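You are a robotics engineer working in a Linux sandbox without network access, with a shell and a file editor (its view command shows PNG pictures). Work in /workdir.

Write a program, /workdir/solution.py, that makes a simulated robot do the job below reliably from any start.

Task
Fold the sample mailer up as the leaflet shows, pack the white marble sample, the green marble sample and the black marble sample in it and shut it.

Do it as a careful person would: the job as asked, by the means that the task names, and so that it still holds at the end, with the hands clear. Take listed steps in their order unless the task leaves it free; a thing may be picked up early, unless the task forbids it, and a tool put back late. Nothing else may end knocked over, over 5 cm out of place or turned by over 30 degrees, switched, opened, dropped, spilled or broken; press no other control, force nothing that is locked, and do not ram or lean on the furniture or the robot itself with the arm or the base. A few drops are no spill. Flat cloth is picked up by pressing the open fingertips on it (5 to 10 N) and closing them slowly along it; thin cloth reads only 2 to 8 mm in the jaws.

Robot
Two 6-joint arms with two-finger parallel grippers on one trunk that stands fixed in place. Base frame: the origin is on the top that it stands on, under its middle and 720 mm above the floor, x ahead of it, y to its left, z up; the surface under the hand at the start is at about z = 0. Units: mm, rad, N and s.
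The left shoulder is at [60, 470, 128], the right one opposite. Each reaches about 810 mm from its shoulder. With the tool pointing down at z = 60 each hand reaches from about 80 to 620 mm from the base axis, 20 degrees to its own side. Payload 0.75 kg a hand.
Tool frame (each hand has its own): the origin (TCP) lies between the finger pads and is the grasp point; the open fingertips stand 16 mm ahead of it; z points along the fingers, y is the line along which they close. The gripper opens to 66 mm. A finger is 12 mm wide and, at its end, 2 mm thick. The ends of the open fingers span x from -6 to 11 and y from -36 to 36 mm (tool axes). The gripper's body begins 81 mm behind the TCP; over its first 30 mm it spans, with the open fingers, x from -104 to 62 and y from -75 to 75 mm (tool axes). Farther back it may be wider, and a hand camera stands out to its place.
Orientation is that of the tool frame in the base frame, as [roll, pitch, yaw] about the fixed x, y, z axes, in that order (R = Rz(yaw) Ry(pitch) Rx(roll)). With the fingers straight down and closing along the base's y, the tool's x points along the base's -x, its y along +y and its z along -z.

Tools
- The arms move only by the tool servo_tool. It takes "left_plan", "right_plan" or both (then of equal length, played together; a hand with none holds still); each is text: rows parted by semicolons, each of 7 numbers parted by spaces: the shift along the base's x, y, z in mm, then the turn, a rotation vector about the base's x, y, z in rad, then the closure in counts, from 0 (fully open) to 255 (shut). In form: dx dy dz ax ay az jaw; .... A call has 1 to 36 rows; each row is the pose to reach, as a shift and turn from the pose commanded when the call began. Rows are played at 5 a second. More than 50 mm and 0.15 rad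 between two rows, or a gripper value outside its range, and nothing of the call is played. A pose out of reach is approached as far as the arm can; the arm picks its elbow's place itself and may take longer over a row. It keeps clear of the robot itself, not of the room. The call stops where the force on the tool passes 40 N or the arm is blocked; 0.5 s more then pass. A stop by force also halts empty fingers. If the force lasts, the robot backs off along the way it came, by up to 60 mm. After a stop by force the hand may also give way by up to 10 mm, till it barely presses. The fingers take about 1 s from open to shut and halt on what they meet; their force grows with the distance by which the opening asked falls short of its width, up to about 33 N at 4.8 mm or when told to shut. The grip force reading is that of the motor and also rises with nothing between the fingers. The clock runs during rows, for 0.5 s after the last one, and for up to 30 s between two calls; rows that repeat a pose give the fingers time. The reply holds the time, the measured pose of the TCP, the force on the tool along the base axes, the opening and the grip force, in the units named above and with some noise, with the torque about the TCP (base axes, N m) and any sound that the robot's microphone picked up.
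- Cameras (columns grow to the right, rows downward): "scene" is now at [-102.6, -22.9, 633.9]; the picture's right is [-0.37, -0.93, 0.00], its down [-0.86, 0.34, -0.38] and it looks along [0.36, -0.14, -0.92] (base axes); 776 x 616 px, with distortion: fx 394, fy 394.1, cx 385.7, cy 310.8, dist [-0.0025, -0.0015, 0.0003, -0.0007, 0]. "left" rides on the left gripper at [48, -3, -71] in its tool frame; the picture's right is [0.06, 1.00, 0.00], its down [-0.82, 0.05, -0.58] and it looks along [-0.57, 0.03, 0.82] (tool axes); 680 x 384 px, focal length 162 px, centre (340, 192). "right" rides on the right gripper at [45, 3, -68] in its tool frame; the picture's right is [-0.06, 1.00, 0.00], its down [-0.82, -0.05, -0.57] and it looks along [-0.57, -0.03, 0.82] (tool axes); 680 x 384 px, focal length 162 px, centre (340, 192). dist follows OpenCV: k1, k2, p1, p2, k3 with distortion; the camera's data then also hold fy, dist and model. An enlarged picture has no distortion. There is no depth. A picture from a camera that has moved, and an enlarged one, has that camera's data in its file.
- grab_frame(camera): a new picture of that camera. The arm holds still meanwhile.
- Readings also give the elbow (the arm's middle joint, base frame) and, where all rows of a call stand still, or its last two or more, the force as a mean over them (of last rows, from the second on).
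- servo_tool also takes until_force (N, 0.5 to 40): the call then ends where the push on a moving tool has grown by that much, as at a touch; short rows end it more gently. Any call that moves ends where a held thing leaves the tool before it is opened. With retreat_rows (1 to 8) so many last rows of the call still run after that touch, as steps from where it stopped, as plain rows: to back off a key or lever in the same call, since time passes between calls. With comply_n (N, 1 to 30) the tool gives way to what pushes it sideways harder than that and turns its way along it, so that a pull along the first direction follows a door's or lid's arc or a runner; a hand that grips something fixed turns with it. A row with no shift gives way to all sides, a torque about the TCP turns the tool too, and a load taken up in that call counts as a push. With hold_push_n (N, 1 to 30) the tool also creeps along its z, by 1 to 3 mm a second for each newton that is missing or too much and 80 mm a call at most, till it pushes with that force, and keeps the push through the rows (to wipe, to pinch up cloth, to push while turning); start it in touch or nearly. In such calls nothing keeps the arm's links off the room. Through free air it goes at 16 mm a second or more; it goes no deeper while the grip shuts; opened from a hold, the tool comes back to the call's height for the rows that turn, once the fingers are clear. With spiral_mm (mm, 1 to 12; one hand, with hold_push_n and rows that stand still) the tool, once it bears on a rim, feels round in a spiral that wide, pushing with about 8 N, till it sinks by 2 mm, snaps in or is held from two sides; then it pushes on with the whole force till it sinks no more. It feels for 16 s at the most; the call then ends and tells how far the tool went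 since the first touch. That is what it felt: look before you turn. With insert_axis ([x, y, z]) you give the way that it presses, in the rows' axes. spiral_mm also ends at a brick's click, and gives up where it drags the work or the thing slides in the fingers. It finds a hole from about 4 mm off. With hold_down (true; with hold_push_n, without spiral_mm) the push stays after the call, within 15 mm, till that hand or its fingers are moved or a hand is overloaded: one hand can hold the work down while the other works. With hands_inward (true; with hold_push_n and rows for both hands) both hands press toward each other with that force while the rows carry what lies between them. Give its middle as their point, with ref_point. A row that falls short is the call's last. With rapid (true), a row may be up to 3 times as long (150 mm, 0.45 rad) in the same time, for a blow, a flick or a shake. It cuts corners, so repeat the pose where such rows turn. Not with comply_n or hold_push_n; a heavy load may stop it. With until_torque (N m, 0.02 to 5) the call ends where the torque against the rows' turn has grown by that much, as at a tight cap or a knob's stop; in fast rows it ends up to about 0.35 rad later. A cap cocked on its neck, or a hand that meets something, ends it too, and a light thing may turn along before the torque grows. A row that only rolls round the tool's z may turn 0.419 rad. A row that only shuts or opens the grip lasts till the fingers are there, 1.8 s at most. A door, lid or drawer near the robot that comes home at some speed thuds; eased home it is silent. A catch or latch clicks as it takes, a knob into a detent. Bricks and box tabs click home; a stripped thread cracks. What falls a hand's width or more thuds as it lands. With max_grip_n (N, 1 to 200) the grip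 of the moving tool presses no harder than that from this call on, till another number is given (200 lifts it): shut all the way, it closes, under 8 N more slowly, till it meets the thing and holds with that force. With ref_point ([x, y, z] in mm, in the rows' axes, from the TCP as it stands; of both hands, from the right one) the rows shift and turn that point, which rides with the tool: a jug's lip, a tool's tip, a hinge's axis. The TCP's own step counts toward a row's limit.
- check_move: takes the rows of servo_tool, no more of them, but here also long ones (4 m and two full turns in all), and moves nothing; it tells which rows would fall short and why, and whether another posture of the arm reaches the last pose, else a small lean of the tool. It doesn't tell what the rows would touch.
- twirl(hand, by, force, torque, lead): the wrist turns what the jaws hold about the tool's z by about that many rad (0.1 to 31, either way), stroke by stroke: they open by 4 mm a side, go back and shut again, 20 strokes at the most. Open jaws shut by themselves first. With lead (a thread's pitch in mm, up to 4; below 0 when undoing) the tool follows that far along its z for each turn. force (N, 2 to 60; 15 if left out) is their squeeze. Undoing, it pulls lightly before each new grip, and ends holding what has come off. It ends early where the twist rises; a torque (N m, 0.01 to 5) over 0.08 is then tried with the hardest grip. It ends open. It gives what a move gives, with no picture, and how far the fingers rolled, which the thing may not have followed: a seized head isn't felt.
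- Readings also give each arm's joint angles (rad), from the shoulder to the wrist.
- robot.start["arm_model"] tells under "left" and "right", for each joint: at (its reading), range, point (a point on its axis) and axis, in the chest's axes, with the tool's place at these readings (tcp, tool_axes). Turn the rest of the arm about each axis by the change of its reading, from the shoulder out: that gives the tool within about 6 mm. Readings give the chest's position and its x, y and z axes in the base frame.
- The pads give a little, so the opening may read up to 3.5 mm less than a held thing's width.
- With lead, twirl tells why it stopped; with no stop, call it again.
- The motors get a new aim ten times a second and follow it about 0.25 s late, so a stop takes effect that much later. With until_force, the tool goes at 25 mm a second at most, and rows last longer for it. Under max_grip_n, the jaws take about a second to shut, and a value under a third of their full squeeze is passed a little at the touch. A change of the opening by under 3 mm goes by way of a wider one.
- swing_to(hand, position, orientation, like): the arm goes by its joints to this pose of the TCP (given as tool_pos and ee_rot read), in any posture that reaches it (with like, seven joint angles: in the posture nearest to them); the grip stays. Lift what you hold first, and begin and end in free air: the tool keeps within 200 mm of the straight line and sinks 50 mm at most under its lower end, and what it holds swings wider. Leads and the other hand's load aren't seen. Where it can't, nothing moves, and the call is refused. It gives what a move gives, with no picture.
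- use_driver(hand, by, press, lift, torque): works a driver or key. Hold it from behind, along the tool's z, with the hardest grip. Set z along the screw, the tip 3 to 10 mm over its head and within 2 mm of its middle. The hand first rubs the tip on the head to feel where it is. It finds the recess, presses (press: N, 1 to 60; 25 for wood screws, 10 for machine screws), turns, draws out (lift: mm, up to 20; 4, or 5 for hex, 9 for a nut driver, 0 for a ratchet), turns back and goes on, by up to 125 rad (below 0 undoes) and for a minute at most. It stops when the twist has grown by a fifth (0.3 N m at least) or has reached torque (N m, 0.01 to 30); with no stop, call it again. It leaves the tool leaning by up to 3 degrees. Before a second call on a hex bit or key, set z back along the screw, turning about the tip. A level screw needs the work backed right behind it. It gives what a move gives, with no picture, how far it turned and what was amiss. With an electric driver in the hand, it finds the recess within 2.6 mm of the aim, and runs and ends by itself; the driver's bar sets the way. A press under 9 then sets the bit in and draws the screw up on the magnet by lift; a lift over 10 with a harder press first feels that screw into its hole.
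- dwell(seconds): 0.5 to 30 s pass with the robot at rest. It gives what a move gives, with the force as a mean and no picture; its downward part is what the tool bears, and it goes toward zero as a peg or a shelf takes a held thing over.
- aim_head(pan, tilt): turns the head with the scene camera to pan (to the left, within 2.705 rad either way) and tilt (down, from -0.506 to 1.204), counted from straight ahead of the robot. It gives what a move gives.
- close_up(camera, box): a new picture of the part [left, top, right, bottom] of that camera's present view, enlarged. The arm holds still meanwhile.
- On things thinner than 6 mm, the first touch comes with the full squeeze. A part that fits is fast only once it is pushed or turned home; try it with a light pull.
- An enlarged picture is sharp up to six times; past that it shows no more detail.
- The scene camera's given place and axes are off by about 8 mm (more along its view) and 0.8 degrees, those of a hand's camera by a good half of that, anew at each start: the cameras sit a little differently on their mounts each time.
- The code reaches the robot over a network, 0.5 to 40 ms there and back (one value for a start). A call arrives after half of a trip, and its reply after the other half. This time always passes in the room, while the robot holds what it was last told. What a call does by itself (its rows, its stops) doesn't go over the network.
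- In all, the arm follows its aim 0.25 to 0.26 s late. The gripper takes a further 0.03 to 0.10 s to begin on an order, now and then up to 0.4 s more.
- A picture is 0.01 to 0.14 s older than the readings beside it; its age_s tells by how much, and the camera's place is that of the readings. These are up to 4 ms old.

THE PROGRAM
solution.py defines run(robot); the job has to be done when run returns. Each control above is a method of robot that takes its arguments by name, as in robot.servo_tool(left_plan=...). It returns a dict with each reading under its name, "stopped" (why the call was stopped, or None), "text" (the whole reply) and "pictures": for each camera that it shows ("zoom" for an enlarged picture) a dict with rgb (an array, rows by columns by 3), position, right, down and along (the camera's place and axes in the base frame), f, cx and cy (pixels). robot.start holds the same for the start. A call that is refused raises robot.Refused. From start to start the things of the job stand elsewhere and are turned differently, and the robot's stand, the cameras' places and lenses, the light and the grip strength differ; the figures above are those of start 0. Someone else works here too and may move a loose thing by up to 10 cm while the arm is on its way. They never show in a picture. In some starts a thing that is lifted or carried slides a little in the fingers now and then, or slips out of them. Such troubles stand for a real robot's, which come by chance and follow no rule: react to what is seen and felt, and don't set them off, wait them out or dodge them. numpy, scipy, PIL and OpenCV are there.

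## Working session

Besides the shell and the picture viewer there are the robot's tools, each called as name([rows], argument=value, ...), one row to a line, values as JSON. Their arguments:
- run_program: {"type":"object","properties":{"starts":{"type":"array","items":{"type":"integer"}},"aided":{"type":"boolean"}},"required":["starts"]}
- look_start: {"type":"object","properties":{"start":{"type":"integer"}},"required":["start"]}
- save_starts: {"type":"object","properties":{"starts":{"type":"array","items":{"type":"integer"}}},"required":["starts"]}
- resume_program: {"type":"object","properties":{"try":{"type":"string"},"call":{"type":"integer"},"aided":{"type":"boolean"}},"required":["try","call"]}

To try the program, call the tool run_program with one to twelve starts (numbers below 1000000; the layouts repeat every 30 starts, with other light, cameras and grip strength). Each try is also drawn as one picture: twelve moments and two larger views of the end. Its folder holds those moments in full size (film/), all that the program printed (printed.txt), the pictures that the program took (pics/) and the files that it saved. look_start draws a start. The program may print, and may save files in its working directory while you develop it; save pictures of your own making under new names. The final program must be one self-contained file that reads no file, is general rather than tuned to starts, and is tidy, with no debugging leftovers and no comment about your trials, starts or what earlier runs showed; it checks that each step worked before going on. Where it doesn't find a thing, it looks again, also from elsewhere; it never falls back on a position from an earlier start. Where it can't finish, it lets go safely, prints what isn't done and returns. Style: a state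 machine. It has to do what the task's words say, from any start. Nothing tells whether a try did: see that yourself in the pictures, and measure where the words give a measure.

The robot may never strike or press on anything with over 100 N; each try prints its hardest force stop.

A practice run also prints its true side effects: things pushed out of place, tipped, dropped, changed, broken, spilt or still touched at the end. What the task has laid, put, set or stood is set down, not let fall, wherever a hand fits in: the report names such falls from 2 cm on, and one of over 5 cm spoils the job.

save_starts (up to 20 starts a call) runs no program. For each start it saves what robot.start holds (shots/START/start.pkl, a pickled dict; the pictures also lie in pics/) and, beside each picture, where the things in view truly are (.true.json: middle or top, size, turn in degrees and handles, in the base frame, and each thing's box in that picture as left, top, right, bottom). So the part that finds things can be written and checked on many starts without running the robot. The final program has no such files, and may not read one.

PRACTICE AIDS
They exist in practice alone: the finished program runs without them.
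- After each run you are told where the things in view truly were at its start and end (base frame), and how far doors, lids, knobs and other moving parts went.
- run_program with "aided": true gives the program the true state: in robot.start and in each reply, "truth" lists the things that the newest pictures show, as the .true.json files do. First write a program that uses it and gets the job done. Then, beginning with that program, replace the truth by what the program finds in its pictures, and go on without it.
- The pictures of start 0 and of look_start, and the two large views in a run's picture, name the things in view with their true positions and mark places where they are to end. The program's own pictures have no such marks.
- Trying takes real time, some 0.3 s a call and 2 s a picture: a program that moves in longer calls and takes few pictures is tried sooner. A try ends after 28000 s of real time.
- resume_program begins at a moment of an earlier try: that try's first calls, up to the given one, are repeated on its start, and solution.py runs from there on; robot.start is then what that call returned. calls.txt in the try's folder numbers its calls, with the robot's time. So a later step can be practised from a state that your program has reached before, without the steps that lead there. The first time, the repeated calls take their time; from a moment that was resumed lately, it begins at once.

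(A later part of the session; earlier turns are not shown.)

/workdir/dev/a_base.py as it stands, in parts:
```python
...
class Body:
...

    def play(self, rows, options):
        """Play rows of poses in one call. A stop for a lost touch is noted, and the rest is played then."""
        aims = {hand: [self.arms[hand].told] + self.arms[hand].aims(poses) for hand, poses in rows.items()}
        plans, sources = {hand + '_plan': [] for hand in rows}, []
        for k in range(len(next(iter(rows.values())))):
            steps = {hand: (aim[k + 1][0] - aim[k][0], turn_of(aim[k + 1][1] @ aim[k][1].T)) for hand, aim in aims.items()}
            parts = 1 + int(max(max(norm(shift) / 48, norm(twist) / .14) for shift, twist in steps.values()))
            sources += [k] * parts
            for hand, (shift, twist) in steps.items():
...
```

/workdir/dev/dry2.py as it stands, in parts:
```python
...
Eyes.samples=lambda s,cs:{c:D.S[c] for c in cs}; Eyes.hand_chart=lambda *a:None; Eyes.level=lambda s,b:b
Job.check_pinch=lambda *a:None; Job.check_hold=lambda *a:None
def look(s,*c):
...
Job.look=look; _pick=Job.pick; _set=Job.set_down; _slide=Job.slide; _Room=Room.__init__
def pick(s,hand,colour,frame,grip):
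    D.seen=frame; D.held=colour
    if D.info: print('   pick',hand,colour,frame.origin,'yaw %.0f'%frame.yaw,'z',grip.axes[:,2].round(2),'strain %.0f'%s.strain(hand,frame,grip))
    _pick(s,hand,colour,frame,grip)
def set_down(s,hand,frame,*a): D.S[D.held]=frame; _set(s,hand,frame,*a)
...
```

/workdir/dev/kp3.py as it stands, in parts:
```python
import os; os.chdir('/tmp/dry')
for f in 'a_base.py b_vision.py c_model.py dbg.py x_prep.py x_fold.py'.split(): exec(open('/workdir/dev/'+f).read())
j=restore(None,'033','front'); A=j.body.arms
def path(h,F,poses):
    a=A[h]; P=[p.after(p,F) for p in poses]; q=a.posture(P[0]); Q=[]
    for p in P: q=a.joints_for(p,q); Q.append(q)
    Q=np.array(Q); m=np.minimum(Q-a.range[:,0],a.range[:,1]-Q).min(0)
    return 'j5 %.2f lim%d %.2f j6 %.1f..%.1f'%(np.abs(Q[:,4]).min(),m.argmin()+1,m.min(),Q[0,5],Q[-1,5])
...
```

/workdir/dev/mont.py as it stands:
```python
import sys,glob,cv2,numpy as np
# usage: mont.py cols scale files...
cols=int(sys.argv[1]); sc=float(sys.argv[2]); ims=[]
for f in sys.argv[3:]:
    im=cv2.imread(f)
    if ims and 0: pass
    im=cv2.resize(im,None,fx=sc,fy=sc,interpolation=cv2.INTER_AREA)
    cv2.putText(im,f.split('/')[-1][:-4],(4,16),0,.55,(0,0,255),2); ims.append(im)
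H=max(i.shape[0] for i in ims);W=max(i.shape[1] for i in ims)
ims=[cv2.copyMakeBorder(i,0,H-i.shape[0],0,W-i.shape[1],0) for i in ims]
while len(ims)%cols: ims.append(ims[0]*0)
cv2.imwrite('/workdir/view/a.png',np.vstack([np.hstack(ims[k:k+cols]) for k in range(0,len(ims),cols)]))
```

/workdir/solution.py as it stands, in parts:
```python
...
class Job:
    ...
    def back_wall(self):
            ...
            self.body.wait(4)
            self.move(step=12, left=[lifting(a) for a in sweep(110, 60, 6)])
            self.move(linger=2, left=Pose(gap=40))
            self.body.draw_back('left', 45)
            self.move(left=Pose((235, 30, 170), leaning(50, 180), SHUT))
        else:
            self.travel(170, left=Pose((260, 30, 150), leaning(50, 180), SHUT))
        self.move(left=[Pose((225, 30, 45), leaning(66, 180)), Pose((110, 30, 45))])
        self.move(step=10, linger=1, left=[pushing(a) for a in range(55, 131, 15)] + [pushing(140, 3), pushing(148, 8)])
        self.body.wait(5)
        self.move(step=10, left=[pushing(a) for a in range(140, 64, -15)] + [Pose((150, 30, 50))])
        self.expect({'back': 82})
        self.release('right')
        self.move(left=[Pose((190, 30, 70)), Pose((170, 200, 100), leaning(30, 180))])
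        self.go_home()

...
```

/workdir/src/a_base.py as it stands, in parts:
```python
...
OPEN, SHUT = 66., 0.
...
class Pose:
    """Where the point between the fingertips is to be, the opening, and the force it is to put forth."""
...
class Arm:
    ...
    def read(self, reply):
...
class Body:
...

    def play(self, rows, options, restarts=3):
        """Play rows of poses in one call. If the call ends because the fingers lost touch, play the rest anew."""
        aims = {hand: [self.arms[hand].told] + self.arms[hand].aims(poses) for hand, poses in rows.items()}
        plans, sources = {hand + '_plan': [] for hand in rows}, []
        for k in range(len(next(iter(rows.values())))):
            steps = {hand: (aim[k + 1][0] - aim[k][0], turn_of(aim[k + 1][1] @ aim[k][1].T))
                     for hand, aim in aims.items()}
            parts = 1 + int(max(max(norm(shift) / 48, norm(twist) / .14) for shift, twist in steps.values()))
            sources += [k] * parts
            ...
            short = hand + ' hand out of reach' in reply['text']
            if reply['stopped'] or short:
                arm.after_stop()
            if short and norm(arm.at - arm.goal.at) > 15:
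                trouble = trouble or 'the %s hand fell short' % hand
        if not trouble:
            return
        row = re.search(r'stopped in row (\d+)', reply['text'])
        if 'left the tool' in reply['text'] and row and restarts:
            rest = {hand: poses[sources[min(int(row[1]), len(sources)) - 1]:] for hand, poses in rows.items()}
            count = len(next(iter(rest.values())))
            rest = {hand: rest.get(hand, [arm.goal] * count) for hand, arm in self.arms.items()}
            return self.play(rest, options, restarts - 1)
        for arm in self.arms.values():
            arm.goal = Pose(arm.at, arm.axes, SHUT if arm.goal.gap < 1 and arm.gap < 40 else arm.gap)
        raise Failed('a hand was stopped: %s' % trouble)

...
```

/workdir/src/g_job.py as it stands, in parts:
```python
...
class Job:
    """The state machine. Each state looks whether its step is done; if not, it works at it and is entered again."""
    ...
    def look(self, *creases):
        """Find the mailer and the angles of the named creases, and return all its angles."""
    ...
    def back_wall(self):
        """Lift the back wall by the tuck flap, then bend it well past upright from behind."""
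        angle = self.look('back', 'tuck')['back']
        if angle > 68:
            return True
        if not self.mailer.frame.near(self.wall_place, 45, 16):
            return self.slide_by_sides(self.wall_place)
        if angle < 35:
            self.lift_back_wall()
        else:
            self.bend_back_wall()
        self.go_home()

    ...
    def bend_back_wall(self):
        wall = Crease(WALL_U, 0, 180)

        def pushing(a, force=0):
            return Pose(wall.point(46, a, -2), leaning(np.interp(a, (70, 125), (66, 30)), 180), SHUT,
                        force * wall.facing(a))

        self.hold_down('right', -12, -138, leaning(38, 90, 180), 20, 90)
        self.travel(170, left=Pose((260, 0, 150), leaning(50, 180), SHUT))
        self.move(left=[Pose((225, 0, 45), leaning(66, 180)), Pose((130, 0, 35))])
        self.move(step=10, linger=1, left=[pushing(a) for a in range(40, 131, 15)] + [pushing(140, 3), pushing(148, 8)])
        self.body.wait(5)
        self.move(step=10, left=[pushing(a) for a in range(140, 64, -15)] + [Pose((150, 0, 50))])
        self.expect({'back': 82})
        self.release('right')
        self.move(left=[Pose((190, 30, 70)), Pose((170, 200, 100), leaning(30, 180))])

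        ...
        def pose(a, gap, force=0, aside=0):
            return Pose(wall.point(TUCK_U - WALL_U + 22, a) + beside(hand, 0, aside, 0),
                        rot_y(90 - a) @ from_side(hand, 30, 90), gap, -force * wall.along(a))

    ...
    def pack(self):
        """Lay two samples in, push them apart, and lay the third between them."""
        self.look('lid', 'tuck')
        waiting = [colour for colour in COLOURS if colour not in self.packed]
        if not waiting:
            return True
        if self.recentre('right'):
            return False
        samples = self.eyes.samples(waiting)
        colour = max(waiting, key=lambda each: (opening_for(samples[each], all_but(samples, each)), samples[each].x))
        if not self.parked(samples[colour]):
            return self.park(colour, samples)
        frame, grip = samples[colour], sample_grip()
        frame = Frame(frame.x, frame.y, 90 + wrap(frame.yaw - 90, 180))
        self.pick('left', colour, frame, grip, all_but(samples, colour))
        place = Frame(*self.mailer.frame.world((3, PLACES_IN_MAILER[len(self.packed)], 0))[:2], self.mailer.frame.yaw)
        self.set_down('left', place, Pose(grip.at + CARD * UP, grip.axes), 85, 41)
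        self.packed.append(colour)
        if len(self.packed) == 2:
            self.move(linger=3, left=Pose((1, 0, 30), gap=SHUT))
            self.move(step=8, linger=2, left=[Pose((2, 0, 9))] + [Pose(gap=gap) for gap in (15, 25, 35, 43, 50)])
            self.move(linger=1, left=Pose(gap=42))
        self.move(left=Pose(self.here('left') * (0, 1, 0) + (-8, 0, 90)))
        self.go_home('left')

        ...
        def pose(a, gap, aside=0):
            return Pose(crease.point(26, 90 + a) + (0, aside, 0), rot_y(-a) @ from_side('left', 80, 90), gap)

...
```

```bash
cd /workdir; sed -i 's/near(self.wall_place, 45, 16)/near(self.wall_place, 40, 12)/' src/g_job.py; sed -i 's/def pick(s,hand,colour,frame,grip):/def pick(s,hand,colour,frame,grip,*o):/; s/_pick(s,hand,colour,frame,grip)$/_pick(s,hand,colour,frame,grip,*o)/; s/^Job.check_pinch=/Lever.correct=lambda *a:None; Job.check_pinch=/' dev/dry2.py; cd dev; python3 dry2.py to=turn_mailer 29 17 11 2>&1 | grep -v clear_table | cut -c1-140 | tail -40
```

```text
start 29
   back_wall lift_back_wall 310 l [377. 177.  16.] q  table 20
   back_wall bend_back_wall 339 l [302.  80.  35.] q  table 18
   back_wall bend_back_wall 340 l [215.  11.  28.] q  table 14
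start 17
   calibrate_arms calibrate_arms 254 r [277. -60.  70.] q  leaflet 7
   calibrate_arms calibrate_arms 254 r [227. -30.  90.] q  leaflet 7
   back_wall lift_back_wall 310 l [369. 177.  15.] q  table 20
   back_wall lift_back_wall 320 r [ 268. -116.   15.] q  leaflet 16
   back_wall lift_back_wall 320 r [ 268. -116.    6.] q  leaflet 12
   back_wall lift_back_wall 320 r [ 268. -116.    6.] q  leaflet 12
   back_wall release 117 r [ 268. -116.   12.] q  leaflet 12
   back_wall bend_back_wall 337 r [ 268. -116.   15.] q  leaflet 16
   back_wall bend_back_wall 337 r [ 268. -116.    6.] q  leaflet 12
   back_wall bend_back_wall 337 r [ 268. -116.    6.] q  leaflet 12
   back_wall bend_back_wall 339 l [294.  80.  35.] q  table 18
   back_wall bend_back_wall 340 l [207.  11.  28.] q  table 14
   back_wall release 117 r [ 268. -116.   12.] q  leaflet 12
start 11
   back_wall lift_back_wall 310 l [377. 177.  16.] q  table 20
   back_wall bend_back_wall 339 l [302.  80.  35.] q  table 18
   back_wall bend_back_wall 340 l [215.  11.  28.] q  table 14
```

```bash
cd /workdir; python3 - <<'E'
p='src/g_job.py'; s=open(p).read()
s=s.replace("Pose((130, 0, 35))])","Pose((110, 0, 45))])").replace("for a in range(40, 131, 15)]","for a in range(55, 131, 15)]")
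open(p,'w').write(s)
E
dev/T 056_start71 108 138 170 | cut -d' ' -f1,3- | grep -v 'slide:1247' | sed 's/<fetch_blank:1362//; s/ e\[[^]]*\]//g; s/ g0.[0-9]//g' | tail -16;  dev/L 056_start71 100 140 150 | grep -v STATE; grep -n 'STATE side_walls' runs/056_start60/log.txt | head -3
```

```text
#114 slide:1251 | r [85 60 -0.6] F[1 -6 9]
#115 slide:1253 | r [85 60 19.4] F[0 -1 -1]
#116 fetch_blank:1363 | r [198.7 -343.3 230] F[-2 1 -1]
#117 look:1216<fetch_blank:1355 close_up
#118 slide:1246 | l [85 112 18] F[1 -0 2] | r [-85 -112 18] F[0 0 1]
#119 slide:1246 | l [85 112 18] F[0 -3 -1]
#120 slide:1246 | l [85 112 18] F[-0 -4 -1]
#130 slide:1251 | l [85 112 1] F[-3 -5 8] | r [-85 -112 -0.1] F[-6 -1 14]
#131 slide:1251 | l [85 112 1.1] F[-3 -7 8] | r [-85 -112 0.3] F[-7 -2 14]
#132 slide:1251 | l [85 112 0.8] F[-3 -5 10] | r [-85 -112 0.5] F[-6 -2 14]
#133 slide:1251 | l [85 112 1.2] F[-4 -4 10] | r [-85 -112 0.6] F[-9 -1 15]
#134 slide:1251 | l [85 112 1.4] F[-4 -3 11] | r [-85 -112 0.6] F[-8 -0 14]
#135 slide:1251 | l [85 112 1.4] F[-4 -3 10] | r [-85 -112 0.7] F[-9 -1 15]
#136 slide:1251 | l [85 112 1.4] F[-4 -3 9] | r [-85 -112 0.8] F[-8 0 15]
#137 slide:1253 | l [85 112 21.4] F[1 1 -2] | r [-85 -112 20.8] F[-0 0 -1]
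#138 fetch_blank:1363 | l [269.9 296.7 200] F[0 0 -2] | r [-195.5 -380.2 230] F[-1 1 -2]
/workdir/runs/056_start71
#117 t151 look (67.9 -103.1 7.3) bare 58 
#117 t151 true (74 -103 8) rlw=1
#138 t178 MOVED leaflet [ 498. -245. 133.] [ 501. -245. 133.]
#139 t178 look (196 -0.2 36.3) bare 44 
#139 t178 true (199 -2 37) 
#140 t178 look (196.3 0.2 36.2) bare 38 
#140 t178 true (199 -2 37) 
91:#383 t646 STATE side_walls cpu 30
94:#402 t687 STATE side_walls cpu 32
99:#460 t794 STATE side_walls cpu 34
```

```bash
cd /workdir; cat > dev/r1.py <<'E'
RESUME = ('056_start60', 402); STOP = 'pack'
WATCH = {'lock_side': (('left', 'right'), 'fw bw row rwt riw rfe rbe'), 'roll_side': (('left', 'right'), 'fw bw row rwt riw rfe rbe'), 'grip_front_wall': (('left', 'right'), 'fw bw row rwt riw'), 'free_tuck_flap': (('left', 'right'), 'fw bw row rwt riw')}
_ls = Job.lock_side
def _stop(s, *a): _ls(s, *a); raise StopIteration
Job.lock_side = _stop
E
./mk dbg2.py r1.py
```

```text
(no output)
```

resume_program(try="056_start60", call=402, aided=true)

```text
start 60: the program ran to its end; ended at 786 s after 131 calls; force stops 0; side effects: mailer front is still touched; picture: runs/057_start60/film.png
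truly, at the start (base frame, mm): sample mailer middle [109.0, -279.0, 2.0], turned -107.0 degrees; marble sample middle [293.0, 80.0, 8.0], turned 5.0 degrees; sample mailer inside top [113.0, -280.0, 3.0], turned -107.0 degrees; marble sample middle [183.0, 76.0, 8.0], turned 133.0 degrees; marble sample middle [283.0, -63.0, 8.0], turned -33.0 degrees; tumbler barrel middle [415.0, 425.0, 50.0], turned -90.0 degrees; thumb nut middle [395.0, 315.0, 8.0], turned 90.0 degrees; barrel lid middle [295.0, 315.0, 13.0], turned -90.0 degrees; bearing block middle [240.0, 585.0, 14.0], turned -93.0 degrees; tumbler frame middle [365.0, 663.0, 48.0], turned -90.0 degrees; leaflet middle [628.0, 640.0, 133.0], turned -90.0 degrees; sample mailer tuck flap middle [348.0, -352.0, 2.0], turned to -0.0 degrees (shut 90.0, open 0.0); sample mailer right lid wing middle [243.0, -423.0, 2.0], turned to 0.0 degrees (shut 90.0, open 0.0); sample mailer lid middle [271.0, -329.0, 2.0], turned to -0.0 degrees (shut 90.0, open 0.0); sample mailer right back ear middle [158.0, -408.0, 2.0], turned to 0.0 degrees (shut 90.0, open 0.0); sample mailer left lid wing middle [301.0, -235.0, 2.0], turned to 0.0 degrees (shut 90.0, open 0.0)
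truly, at the end (base frame, mm): sample mailer middle [201.0, -6.0, 6.0], turned -89.0 degrees; marble sample middle [2.0, 271.0, 8.0], turned 87.0 degrees; sample mailer inside top [205.0, -6.0, 7.0], turned -89.0 degrees; marble sample middle [61.0, 271.0, 8.0], turned 87.0 degrees; marble sample middle [121.0, 271.0, 8.0], turned 87.0 degrees; sample mailer right inner wall middle [205.0, -107.0, 66.0], turned to 72.4 degrees (shut 90.0, open 0.0); sample mailer left front ear middle [167.0, 84.0, 38.0], turned to 74.4 degrees (shut 90.0, open 0.0); sample mailer front wall middle [144.0, -8.0, 36.0], turned to 88.2 degrees (shut 90.0, open 0.0); sample mailer right wall top middle [205.0, -133.0, 50.0], turned to 33.1 degrees (shut 90.0, open 0.0); sample mailer right front ear middle [171.0, -94.0, 32.0], turned to 85.2 degrees (shut 90.0, open 0.0); sample mailer right outer wall middle [204.0, -113.0, 25.0], turned to 50.9 degrees (shut 90.0, open 0.0); sample mailer right back ear middle [240.0, -96.0, 33.0], turned to 79.5 degrees (shut 90.0, open 0.0); sample mailer right lid wing middle [280.0, -106.0, 113.0], turned to 0.2 degrees (shut 90.0, open 0.0); sample mailer left outer wall middle [199.0, 111.0, 9.0], turned to 0.1 degrees (shut 90.0, open 0.0); sample mailer left back ear middle [237.0, 84.0, 39.0], turned to 78.2 degrees (shut 90.0, open 0.0); sample mailer left wall top middle [198.0, 144.0, 11.0], turned to 0.0 degrees (shut 90.0, open 0.0)
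truly, parts that move: sample mailer tuck flap turns from 90 (shut) to 0 (open) degrees: -0 at the start, -9.4 to 30.6 on the way, 3.2 at the end; sample mailer right lid wing turns from 90 (shut) to 0 (open) degrees: 0 at the start, 0 to 0.2 on the way, 0.2 at the end; sample mailer lid turns from 90 (shut) to 0 (open) degrees: -0 at the start, -0.2 to 10.6 on the way, 1.3 at the end; sample mailer right back ear turns from 90 (shut) to 0 (open) degrees: 0 at the start, -18.6 to 133.3 on the way, 79.5 at the end; sample mailer left lid wing turns from 90 (shut) to 0 (open) degrees: 0 at the start, -0.4 to 0.3 on the way, 0.2 at the end; sample mailer back wall turns from 90 (shut) to 0 (open) degrees: -0 at the start, -0 to 144.6 on the way, 81.9 at the end; sample mailer right outer wall turns from 90 (shut) to 0 (open) degrees: -0 at the start, -2.3 to 90.5 on the way, 50.9 at the end; sample mailer left inner wall turns from 90 (shut) to 0 (open) degrees: 0 at the start, -0.5 to 0.3 on the way, 0.2 at the end
```

```bash
cd /workdir; dev/L 057_start60 0 2000 150 | head -24
```

```text
/workdir/runs/057_start60
#402 t0 STATE side_walls cpu 1
#403 t0 look (216.7 -2.1 1.2) bare 573 b=67 lo=0 lt=1 li=-3 ro=46 rt=1 ri=4
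#403 t0 true (222 -6 1) low=1 riw=1 rwt=1
#410 t703 look (193.8 -0.6 1.6) bare 73 b=79 ro=44
#410 t703 true (198 -4 1) bw=79 fw=78 l=2 lbe=78 lfe=74 low=1 rbe=77 tf=8
#415 t715 w roll_side 1625 fw=77 bw=79 row=86 rwt=4 riw=3 rfe=88 rbe=89 | r F[-0. -3. -0.] g65.4
#418 t719 w roll_side 1627 fw=77 bw=79 row=87 rwt=61 riw=67 rfe=89 rbe=89 | r F[-0. -1. 1.] g48.2
#421 t723 w free_tuck_flap 1597 fw=77 bw=80 row=87 rwt=60 riw=67 | l F[-1. 2. -1.] g50.2
#424 t725 w free_tuck_flap 1598 fw=77 bw=80 row=87 rwt=60 riw=67 | l F[ 1. -2. -0.] g50.2
#431 t730 w grip_front_wall 1572 fw=77 bw=80 row=87 rwt=60 riw=67 | l F[-0. 1. 2.] g40.3
#434 t733 w grip_front_wall 1573 fw=89 bw=80 row=86 rwt=61 riw=67 | l F[ 0. -1. 0.] g2.0
#437 t735 w lock_side 1634 fw=89 bw=80 row=89 rwt=62 riw=92 rfe=89 rbe=89 | r F[ 0. -2. 1.] g31.2
#440 t737 w lock_side 1637 fw=89 bw=81 row=90 rwt=62 riw=117 rfe=90 rbe=90 | r F[1. 2. 1.] g9.5
#443 t738 w lock_side 1638 fw=89 bw=81 row=90 rwt=56 riw=115 rfe=90 rbe=90 | r F[-0. -1. 1.] g15.8
#446 t740 w lock_side 1639 fw=89 bw=81 row=90 rwt=59 riw=120 rfe=90 rbe=90 | r F[ 1. -2. 2.] g8.2
#449 t741 w lock_side 1640 fw=89 bw=81 row=90 rwt=60 riw=119 rfe=90 rbe=90 | r F[ 1. 2. 16.] g8.6
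#452 t743 w lock_side 1641 fw=89 bw=81 row=90 rwt=54 riw=113 rfe=90 rbe=89 | r F[ 0. 1. -1.] g20.8
#455 t745 w lock_side 1637 fw=89 bw=82 row=90 rwt=59 riw=121 rfe=90 rbe=90 | r F[ 1. -0. -0.] g8.1
#458 t746 w lock_side 1638 fw=88 bw=82 row=90 rwt=56 riw=114 rfe=90 rbe=90 | r F[ 1. -0. -0.] g16.5
#461 t747 w lock_side 1639 fw=88 bw=82 row=90 rwt=58 riw=120 rfe=90 rbe=90 | r F[ 1. 0. -0.] g9.7
#464 t749 w lock_side 1640 fw=88 bw=82 row=90 rwt=60 riw=120 rfe=90 rbe=90 | r F[ 0. 3. 13.] g8.4
#467 t751 w lock_side 1641 fw=89 bw=82 row=90 rwt=54 riw=112 rfe=90 rbe=89 | r F[ 0. 1. -2.] g20.2
#470 t752 w lock_side 1637 fw=89 bw=82 row=90 rwt=59 riw=121 rfe=90 rbe=90 | r F[-1. 2. 0.] g8.1
```

```bash
cd /workdir; dev/L 056_start70 395 470 150 | tail -8; for s in 60 64 65 69 70 71; do dev/L 056_start$s 0 2000 200 | grep -A1 -E 'STATE (turn_mailer|ears|side_walls)' | grep look | grep -o 'bare [0-9]* b=[-0-9]*' | sed 's/bare //' | tr '\n' '|'; echo; done; ls runs/057_start60/pics/*zoom.png | tail -3; python3 dev/mont.py 2 0.7 $(ls runs/057_start60/pics/*zoom.png | tail -2)
```

```text
#406 t668 STATE side_walls cpu 34
#407 t668 look (208.3 -3.4 1.4) bare 31 b=74 lo=-3 lt=-2 li=4 ro=-3 rt=2 ri=4
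#407 t668 true (211 -7 1) 
#425 t710 STATE side_walls cpu 35
#426 t710 look (214.8 -2.5 1.2) bare 12 b=73 lo=-2 lt=-1 li=1 ro=45 rt=2 ri=1
#426 t710 true (217 -6 0) riw=1 rwt=1
#434 t726 look (213.2 -3.1 1.4) bare 19 b=87 ro=41
#434 t726 true (215 -7 1) bw=86 fw=78 l=2 lbe=67 lfe=73 low=1 rbe=82 tf=1
0 b=117|239 b=6|406 b=71|634 b=70|603 b=71|94 b=69|611 b=67|652 b=67|19 b=80|123 b=76|23 b=81|52 b=-2|1086 b=73|58 b=-1|
0 b=82|12 b=76|20 b=75|2 b=75|33 b=75|6 b=74|19 b=74|17 b=73|19 b=83|0 b=83|
3 b=84|14 b=78|0 b=77|2 b=77|5 b=76|14 b=74|9 b=74|0 b=74|12 b=85|17 b=85|
2 b=84|12 b=78|2 b=78|3 b=77|14 b=76|30 b=76|19 b=76|14 b=76|17 b=85|0 b=85|
0 b=82|3 b=77|6 b=77|22 b=76|16 b=61|6 b=73|31 b=74|12 b=73|27 b=81|31 b=83|22467 b=119|869 b=16|867 b=16|866 b=16|
191 b=83|28 b=78|6 b=77|5 b=77|28 b=59|116 b=76|42 b=76|30 b=75|81 b=85|100 b=84|
runs/057_start60/pics/452_zoom.png
runs/057_start60/pics/460_zoom.png
```

View /workdir/view/a.png

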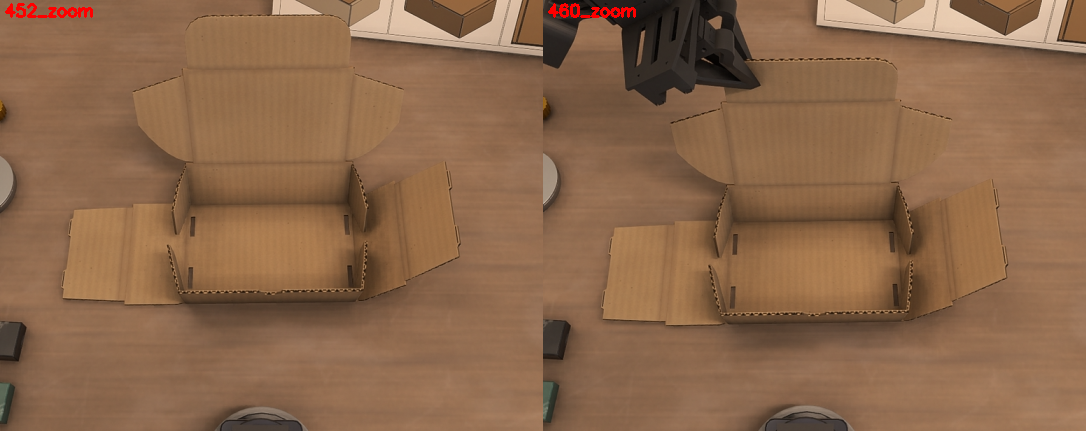

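```bash
cd /workdir; dev/L 056_start65 620 700 150 | tail -12; dev/T 056_start65 618 634 170 | cut -d' ' -f1,3- | sed 's/<lid:1692//'; dev/L 056_start61 58 78 130 | grep -v STATE
```

```text
#632 t1090 look (209.1 -6.8 4.9) bare 0 l=73 t=71 lw=92 rw=82
#632 t1090 true (212 0 4) llw=94 low=90 lwt=80
#635 t1096 look (211.2 -9.6 4.1) bare 0 l=76 t=91
#635 t1096 true (212 0 4) bw=88 fw=88 l=73 lbe=90 lfe=90 liw=99 llw=94 low=90 lwt=80 tf=98
#644 t1130 STATE lid cpu 48
#645 t1130 look (218.6 -4.6 6.4) bare 34 l=93 t=87 lw=93 rw=80
#645 t1130 true (222 2 6) lbe=90 low=90 lwt=80
#649 t1137 look (220.6 -7.3 6) bare 0 l=95 t=86
#649 t1137 true (222 2 6) bw=88 fw=87 l=94 lbe=90 lfe=90 liw=99 llw=94 low=90 lwt=80 tf=85
#650 t1143 END cpu 50
#650 t1143 true (222 2 6) lbe=90 low=90 lwt=80
#650 t1143 [('(220 54 3)', 11, 0, ((3), (52))), ('(232 -43 -170)', 11, 0, ((5), (-46))), ('(219 3 -176)', 11, 0, ((-3), (1)))]
#618 close_lid:1710 | r [57.2 -8 205.9] e[0.4 0.2 -1] F[-2 -4 -1] g37.3
#619 follow:1708<close_lid:1711 | r [41.5 -8 164] e[5.2 -0.8 7.9] F[2 2 2] g40.7
#620 free_lid:1702<close_lid:1713 | l [48 48 118] e[-2.1 0.4 1.7] F[1 -1 -1] g43.5
#621 free_lid:1703<close_lid:1713 | l [48 135 118] e[-1.3 -1.6 1.5] F[3 -2 -1] g43.5
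#622 close_lid:1714 | l [26.2 402.6 200] e[-0.7 -0.1 2.5] F[0 0 -1] g43.5
#626 follow:1708<close_lid:1715 | l [26.8 401.8 200.8] e[0 0 0] F[2 -1 2] g43.5 | r [-29.4 -6.2 73] e[0 0 0] F[-1 -1 2] g45.7
#626 follow:1708<close_lid:1715 | l [26.8 401.8 200.8] e[0 0 0] F[2 -1 2] g43.5 | r [-29.4 -6.2 73] e[0 0 0] F[-1 -1 2] g45.7
#626 follow:1708<close_lid:1715 | l [26.8 401.8 200.8] e[0 0 0] F[2 -1 2] g43.5 | r [-29.4 -6.2 73] e[0 0 0] F[-1 -1 2] g45.7
#626 follow:1708<close_lid:1715 | r [-29.4 -6.2 73] e[0 0 0] F[-1 -1 2] g45.7
#627 let_go:1205 | r [-29.4 -6.2 73] e[3.7 0.4 2.6] F[2 0 5] g63.2
#628 let_go:1205 | r [-55.9 -27.1 122.6] e[-3.5 1.4 0.2] F[1 2 -0] g63.4
#629 let_go:1205 | r [-59.4 -25.7 130] e[-2 -0 0.2] F[-0 0 -1] g63.4
#630 let_go:1205 | r [60 -418.2 230] e[-4.7 1.6 -0.5] F[-2 1 -1] g63.4
#632 look:1216<lid:1670 close_up
#633 look_from_side:1729<lid:1672 | l [0 170 170] e[0.8 0.8 1.3] F[0 0 1] g65.5
#634 look_from_side:1729<lid:1672 | l [0 170 170] e[0.9 -0.3 -0.3] F[1 -1 1] g65.5
/workdir/runs/056_start61
#58 t81 samples green 0.92 (266.7 -76.7 8.1) black 0.82 (210.4 -3.3 165.2) black 0.77 (223.5 -161.8 35.1)
#58 t81 true (62 267 90) (269 -78 -172) (3 265 -91)
#60 t83 samples green 0.90 (266.6 -76.7 8.6) black 0.78 (229.8 -164 34.3)
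#60 t83 true (62 267 90) (269 -78 -172) (3 265 -91)
#67 t90 FAILED pick:1279<park:1320<clear_table:1351 the fingers missed the green sample
#74 t102 samples white 0.95 (62.9 264 90.3) green 0.94 (276.2 -98.7 7.8) black 0.93 (5.2 261.4 89.6)
#74 t102 true (62 267 90) (273 -101 -172) (3 265 -91)
#77 t112 samples green 0.95 (275.8 -104.8 9.6) black 0.78 (228.4 -187.2 31.2) black 0.77 (211.1 -30.6 161.8)
#77 t112 true (62 267 90) (273 -101 -172) (3 265 -91)
```

```bash
cd /workdir; cat > dev/ed.py <<'E'
def sub(p, *pairs):
    p='/workdir/src/'+p; s=open(p).read()
    for a,b in pairs:
        assert s.count(a)==1,(p,a,s.count(a))
        s=s.replace(a,b)
    open(p,'w').write(s)
E
python3 - <<'E'
import sys; sys.path.insert(0,'/workdir/dev'); from ed import sub
sub('g_job.py',("self.look('back', 'tuck')['back']","self.look('back')['back']"),
("""        self.look('lid', 'tuck')
        waiting""","""        self.look('back')
        waiting"""),
("pose(89, SHUT, 6)])","pose(91, SHUT, 6)])"))
sub('a_base.py',("def play(self, rows, options, restarts=3):","def play(self, rows, options):"),
("""        if 'left the tool' in reply['text'] and row and restarts:
            rest = {hand: poses[sources[min(int(row[1]), len(sources)) - 1]:] for hand, poses in rows.items()}
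            count = len(next(iter(rest.values())))
            rest = {hand: rest.get(hand, [arm.goal] * count) for hand, arm in self.arms.items()}
            return self.play(rest, options, restarts - 1)
""","""        if 'left the tool' in reply['text'] and row:
            first = max(1, sources[min(int(row[1]), len(sources)) - 1])
            rest = {hand: rows.get(hand, [arm.goal] * (sources[-1] + 1))[first:] for hand, arm in self.arms.items()}
            return self.play(rest, options) if first <= sources[-1] else None
"""))
E
cat > dev/r1.py <<'E'
WATCH = {'roll_side': (('left', 'right'), 'fw bw row rwt riw low lwt liw'), 'wait': 1}
E
./mk dbg2.py r1.py
```

```text
Traceback (most recent call last):
  File "<stdin>", line 2, in <module>
  File "/workdir/dev/ed.py", line 4, in sub
    assert s.count(a)==1,(p,a,s.count(a))
           ^^^^^^^^^^^^^
AssertionError: ('/workdir/src/g_job.py', 'pose(89, SHUT, 6)])', 0)
```

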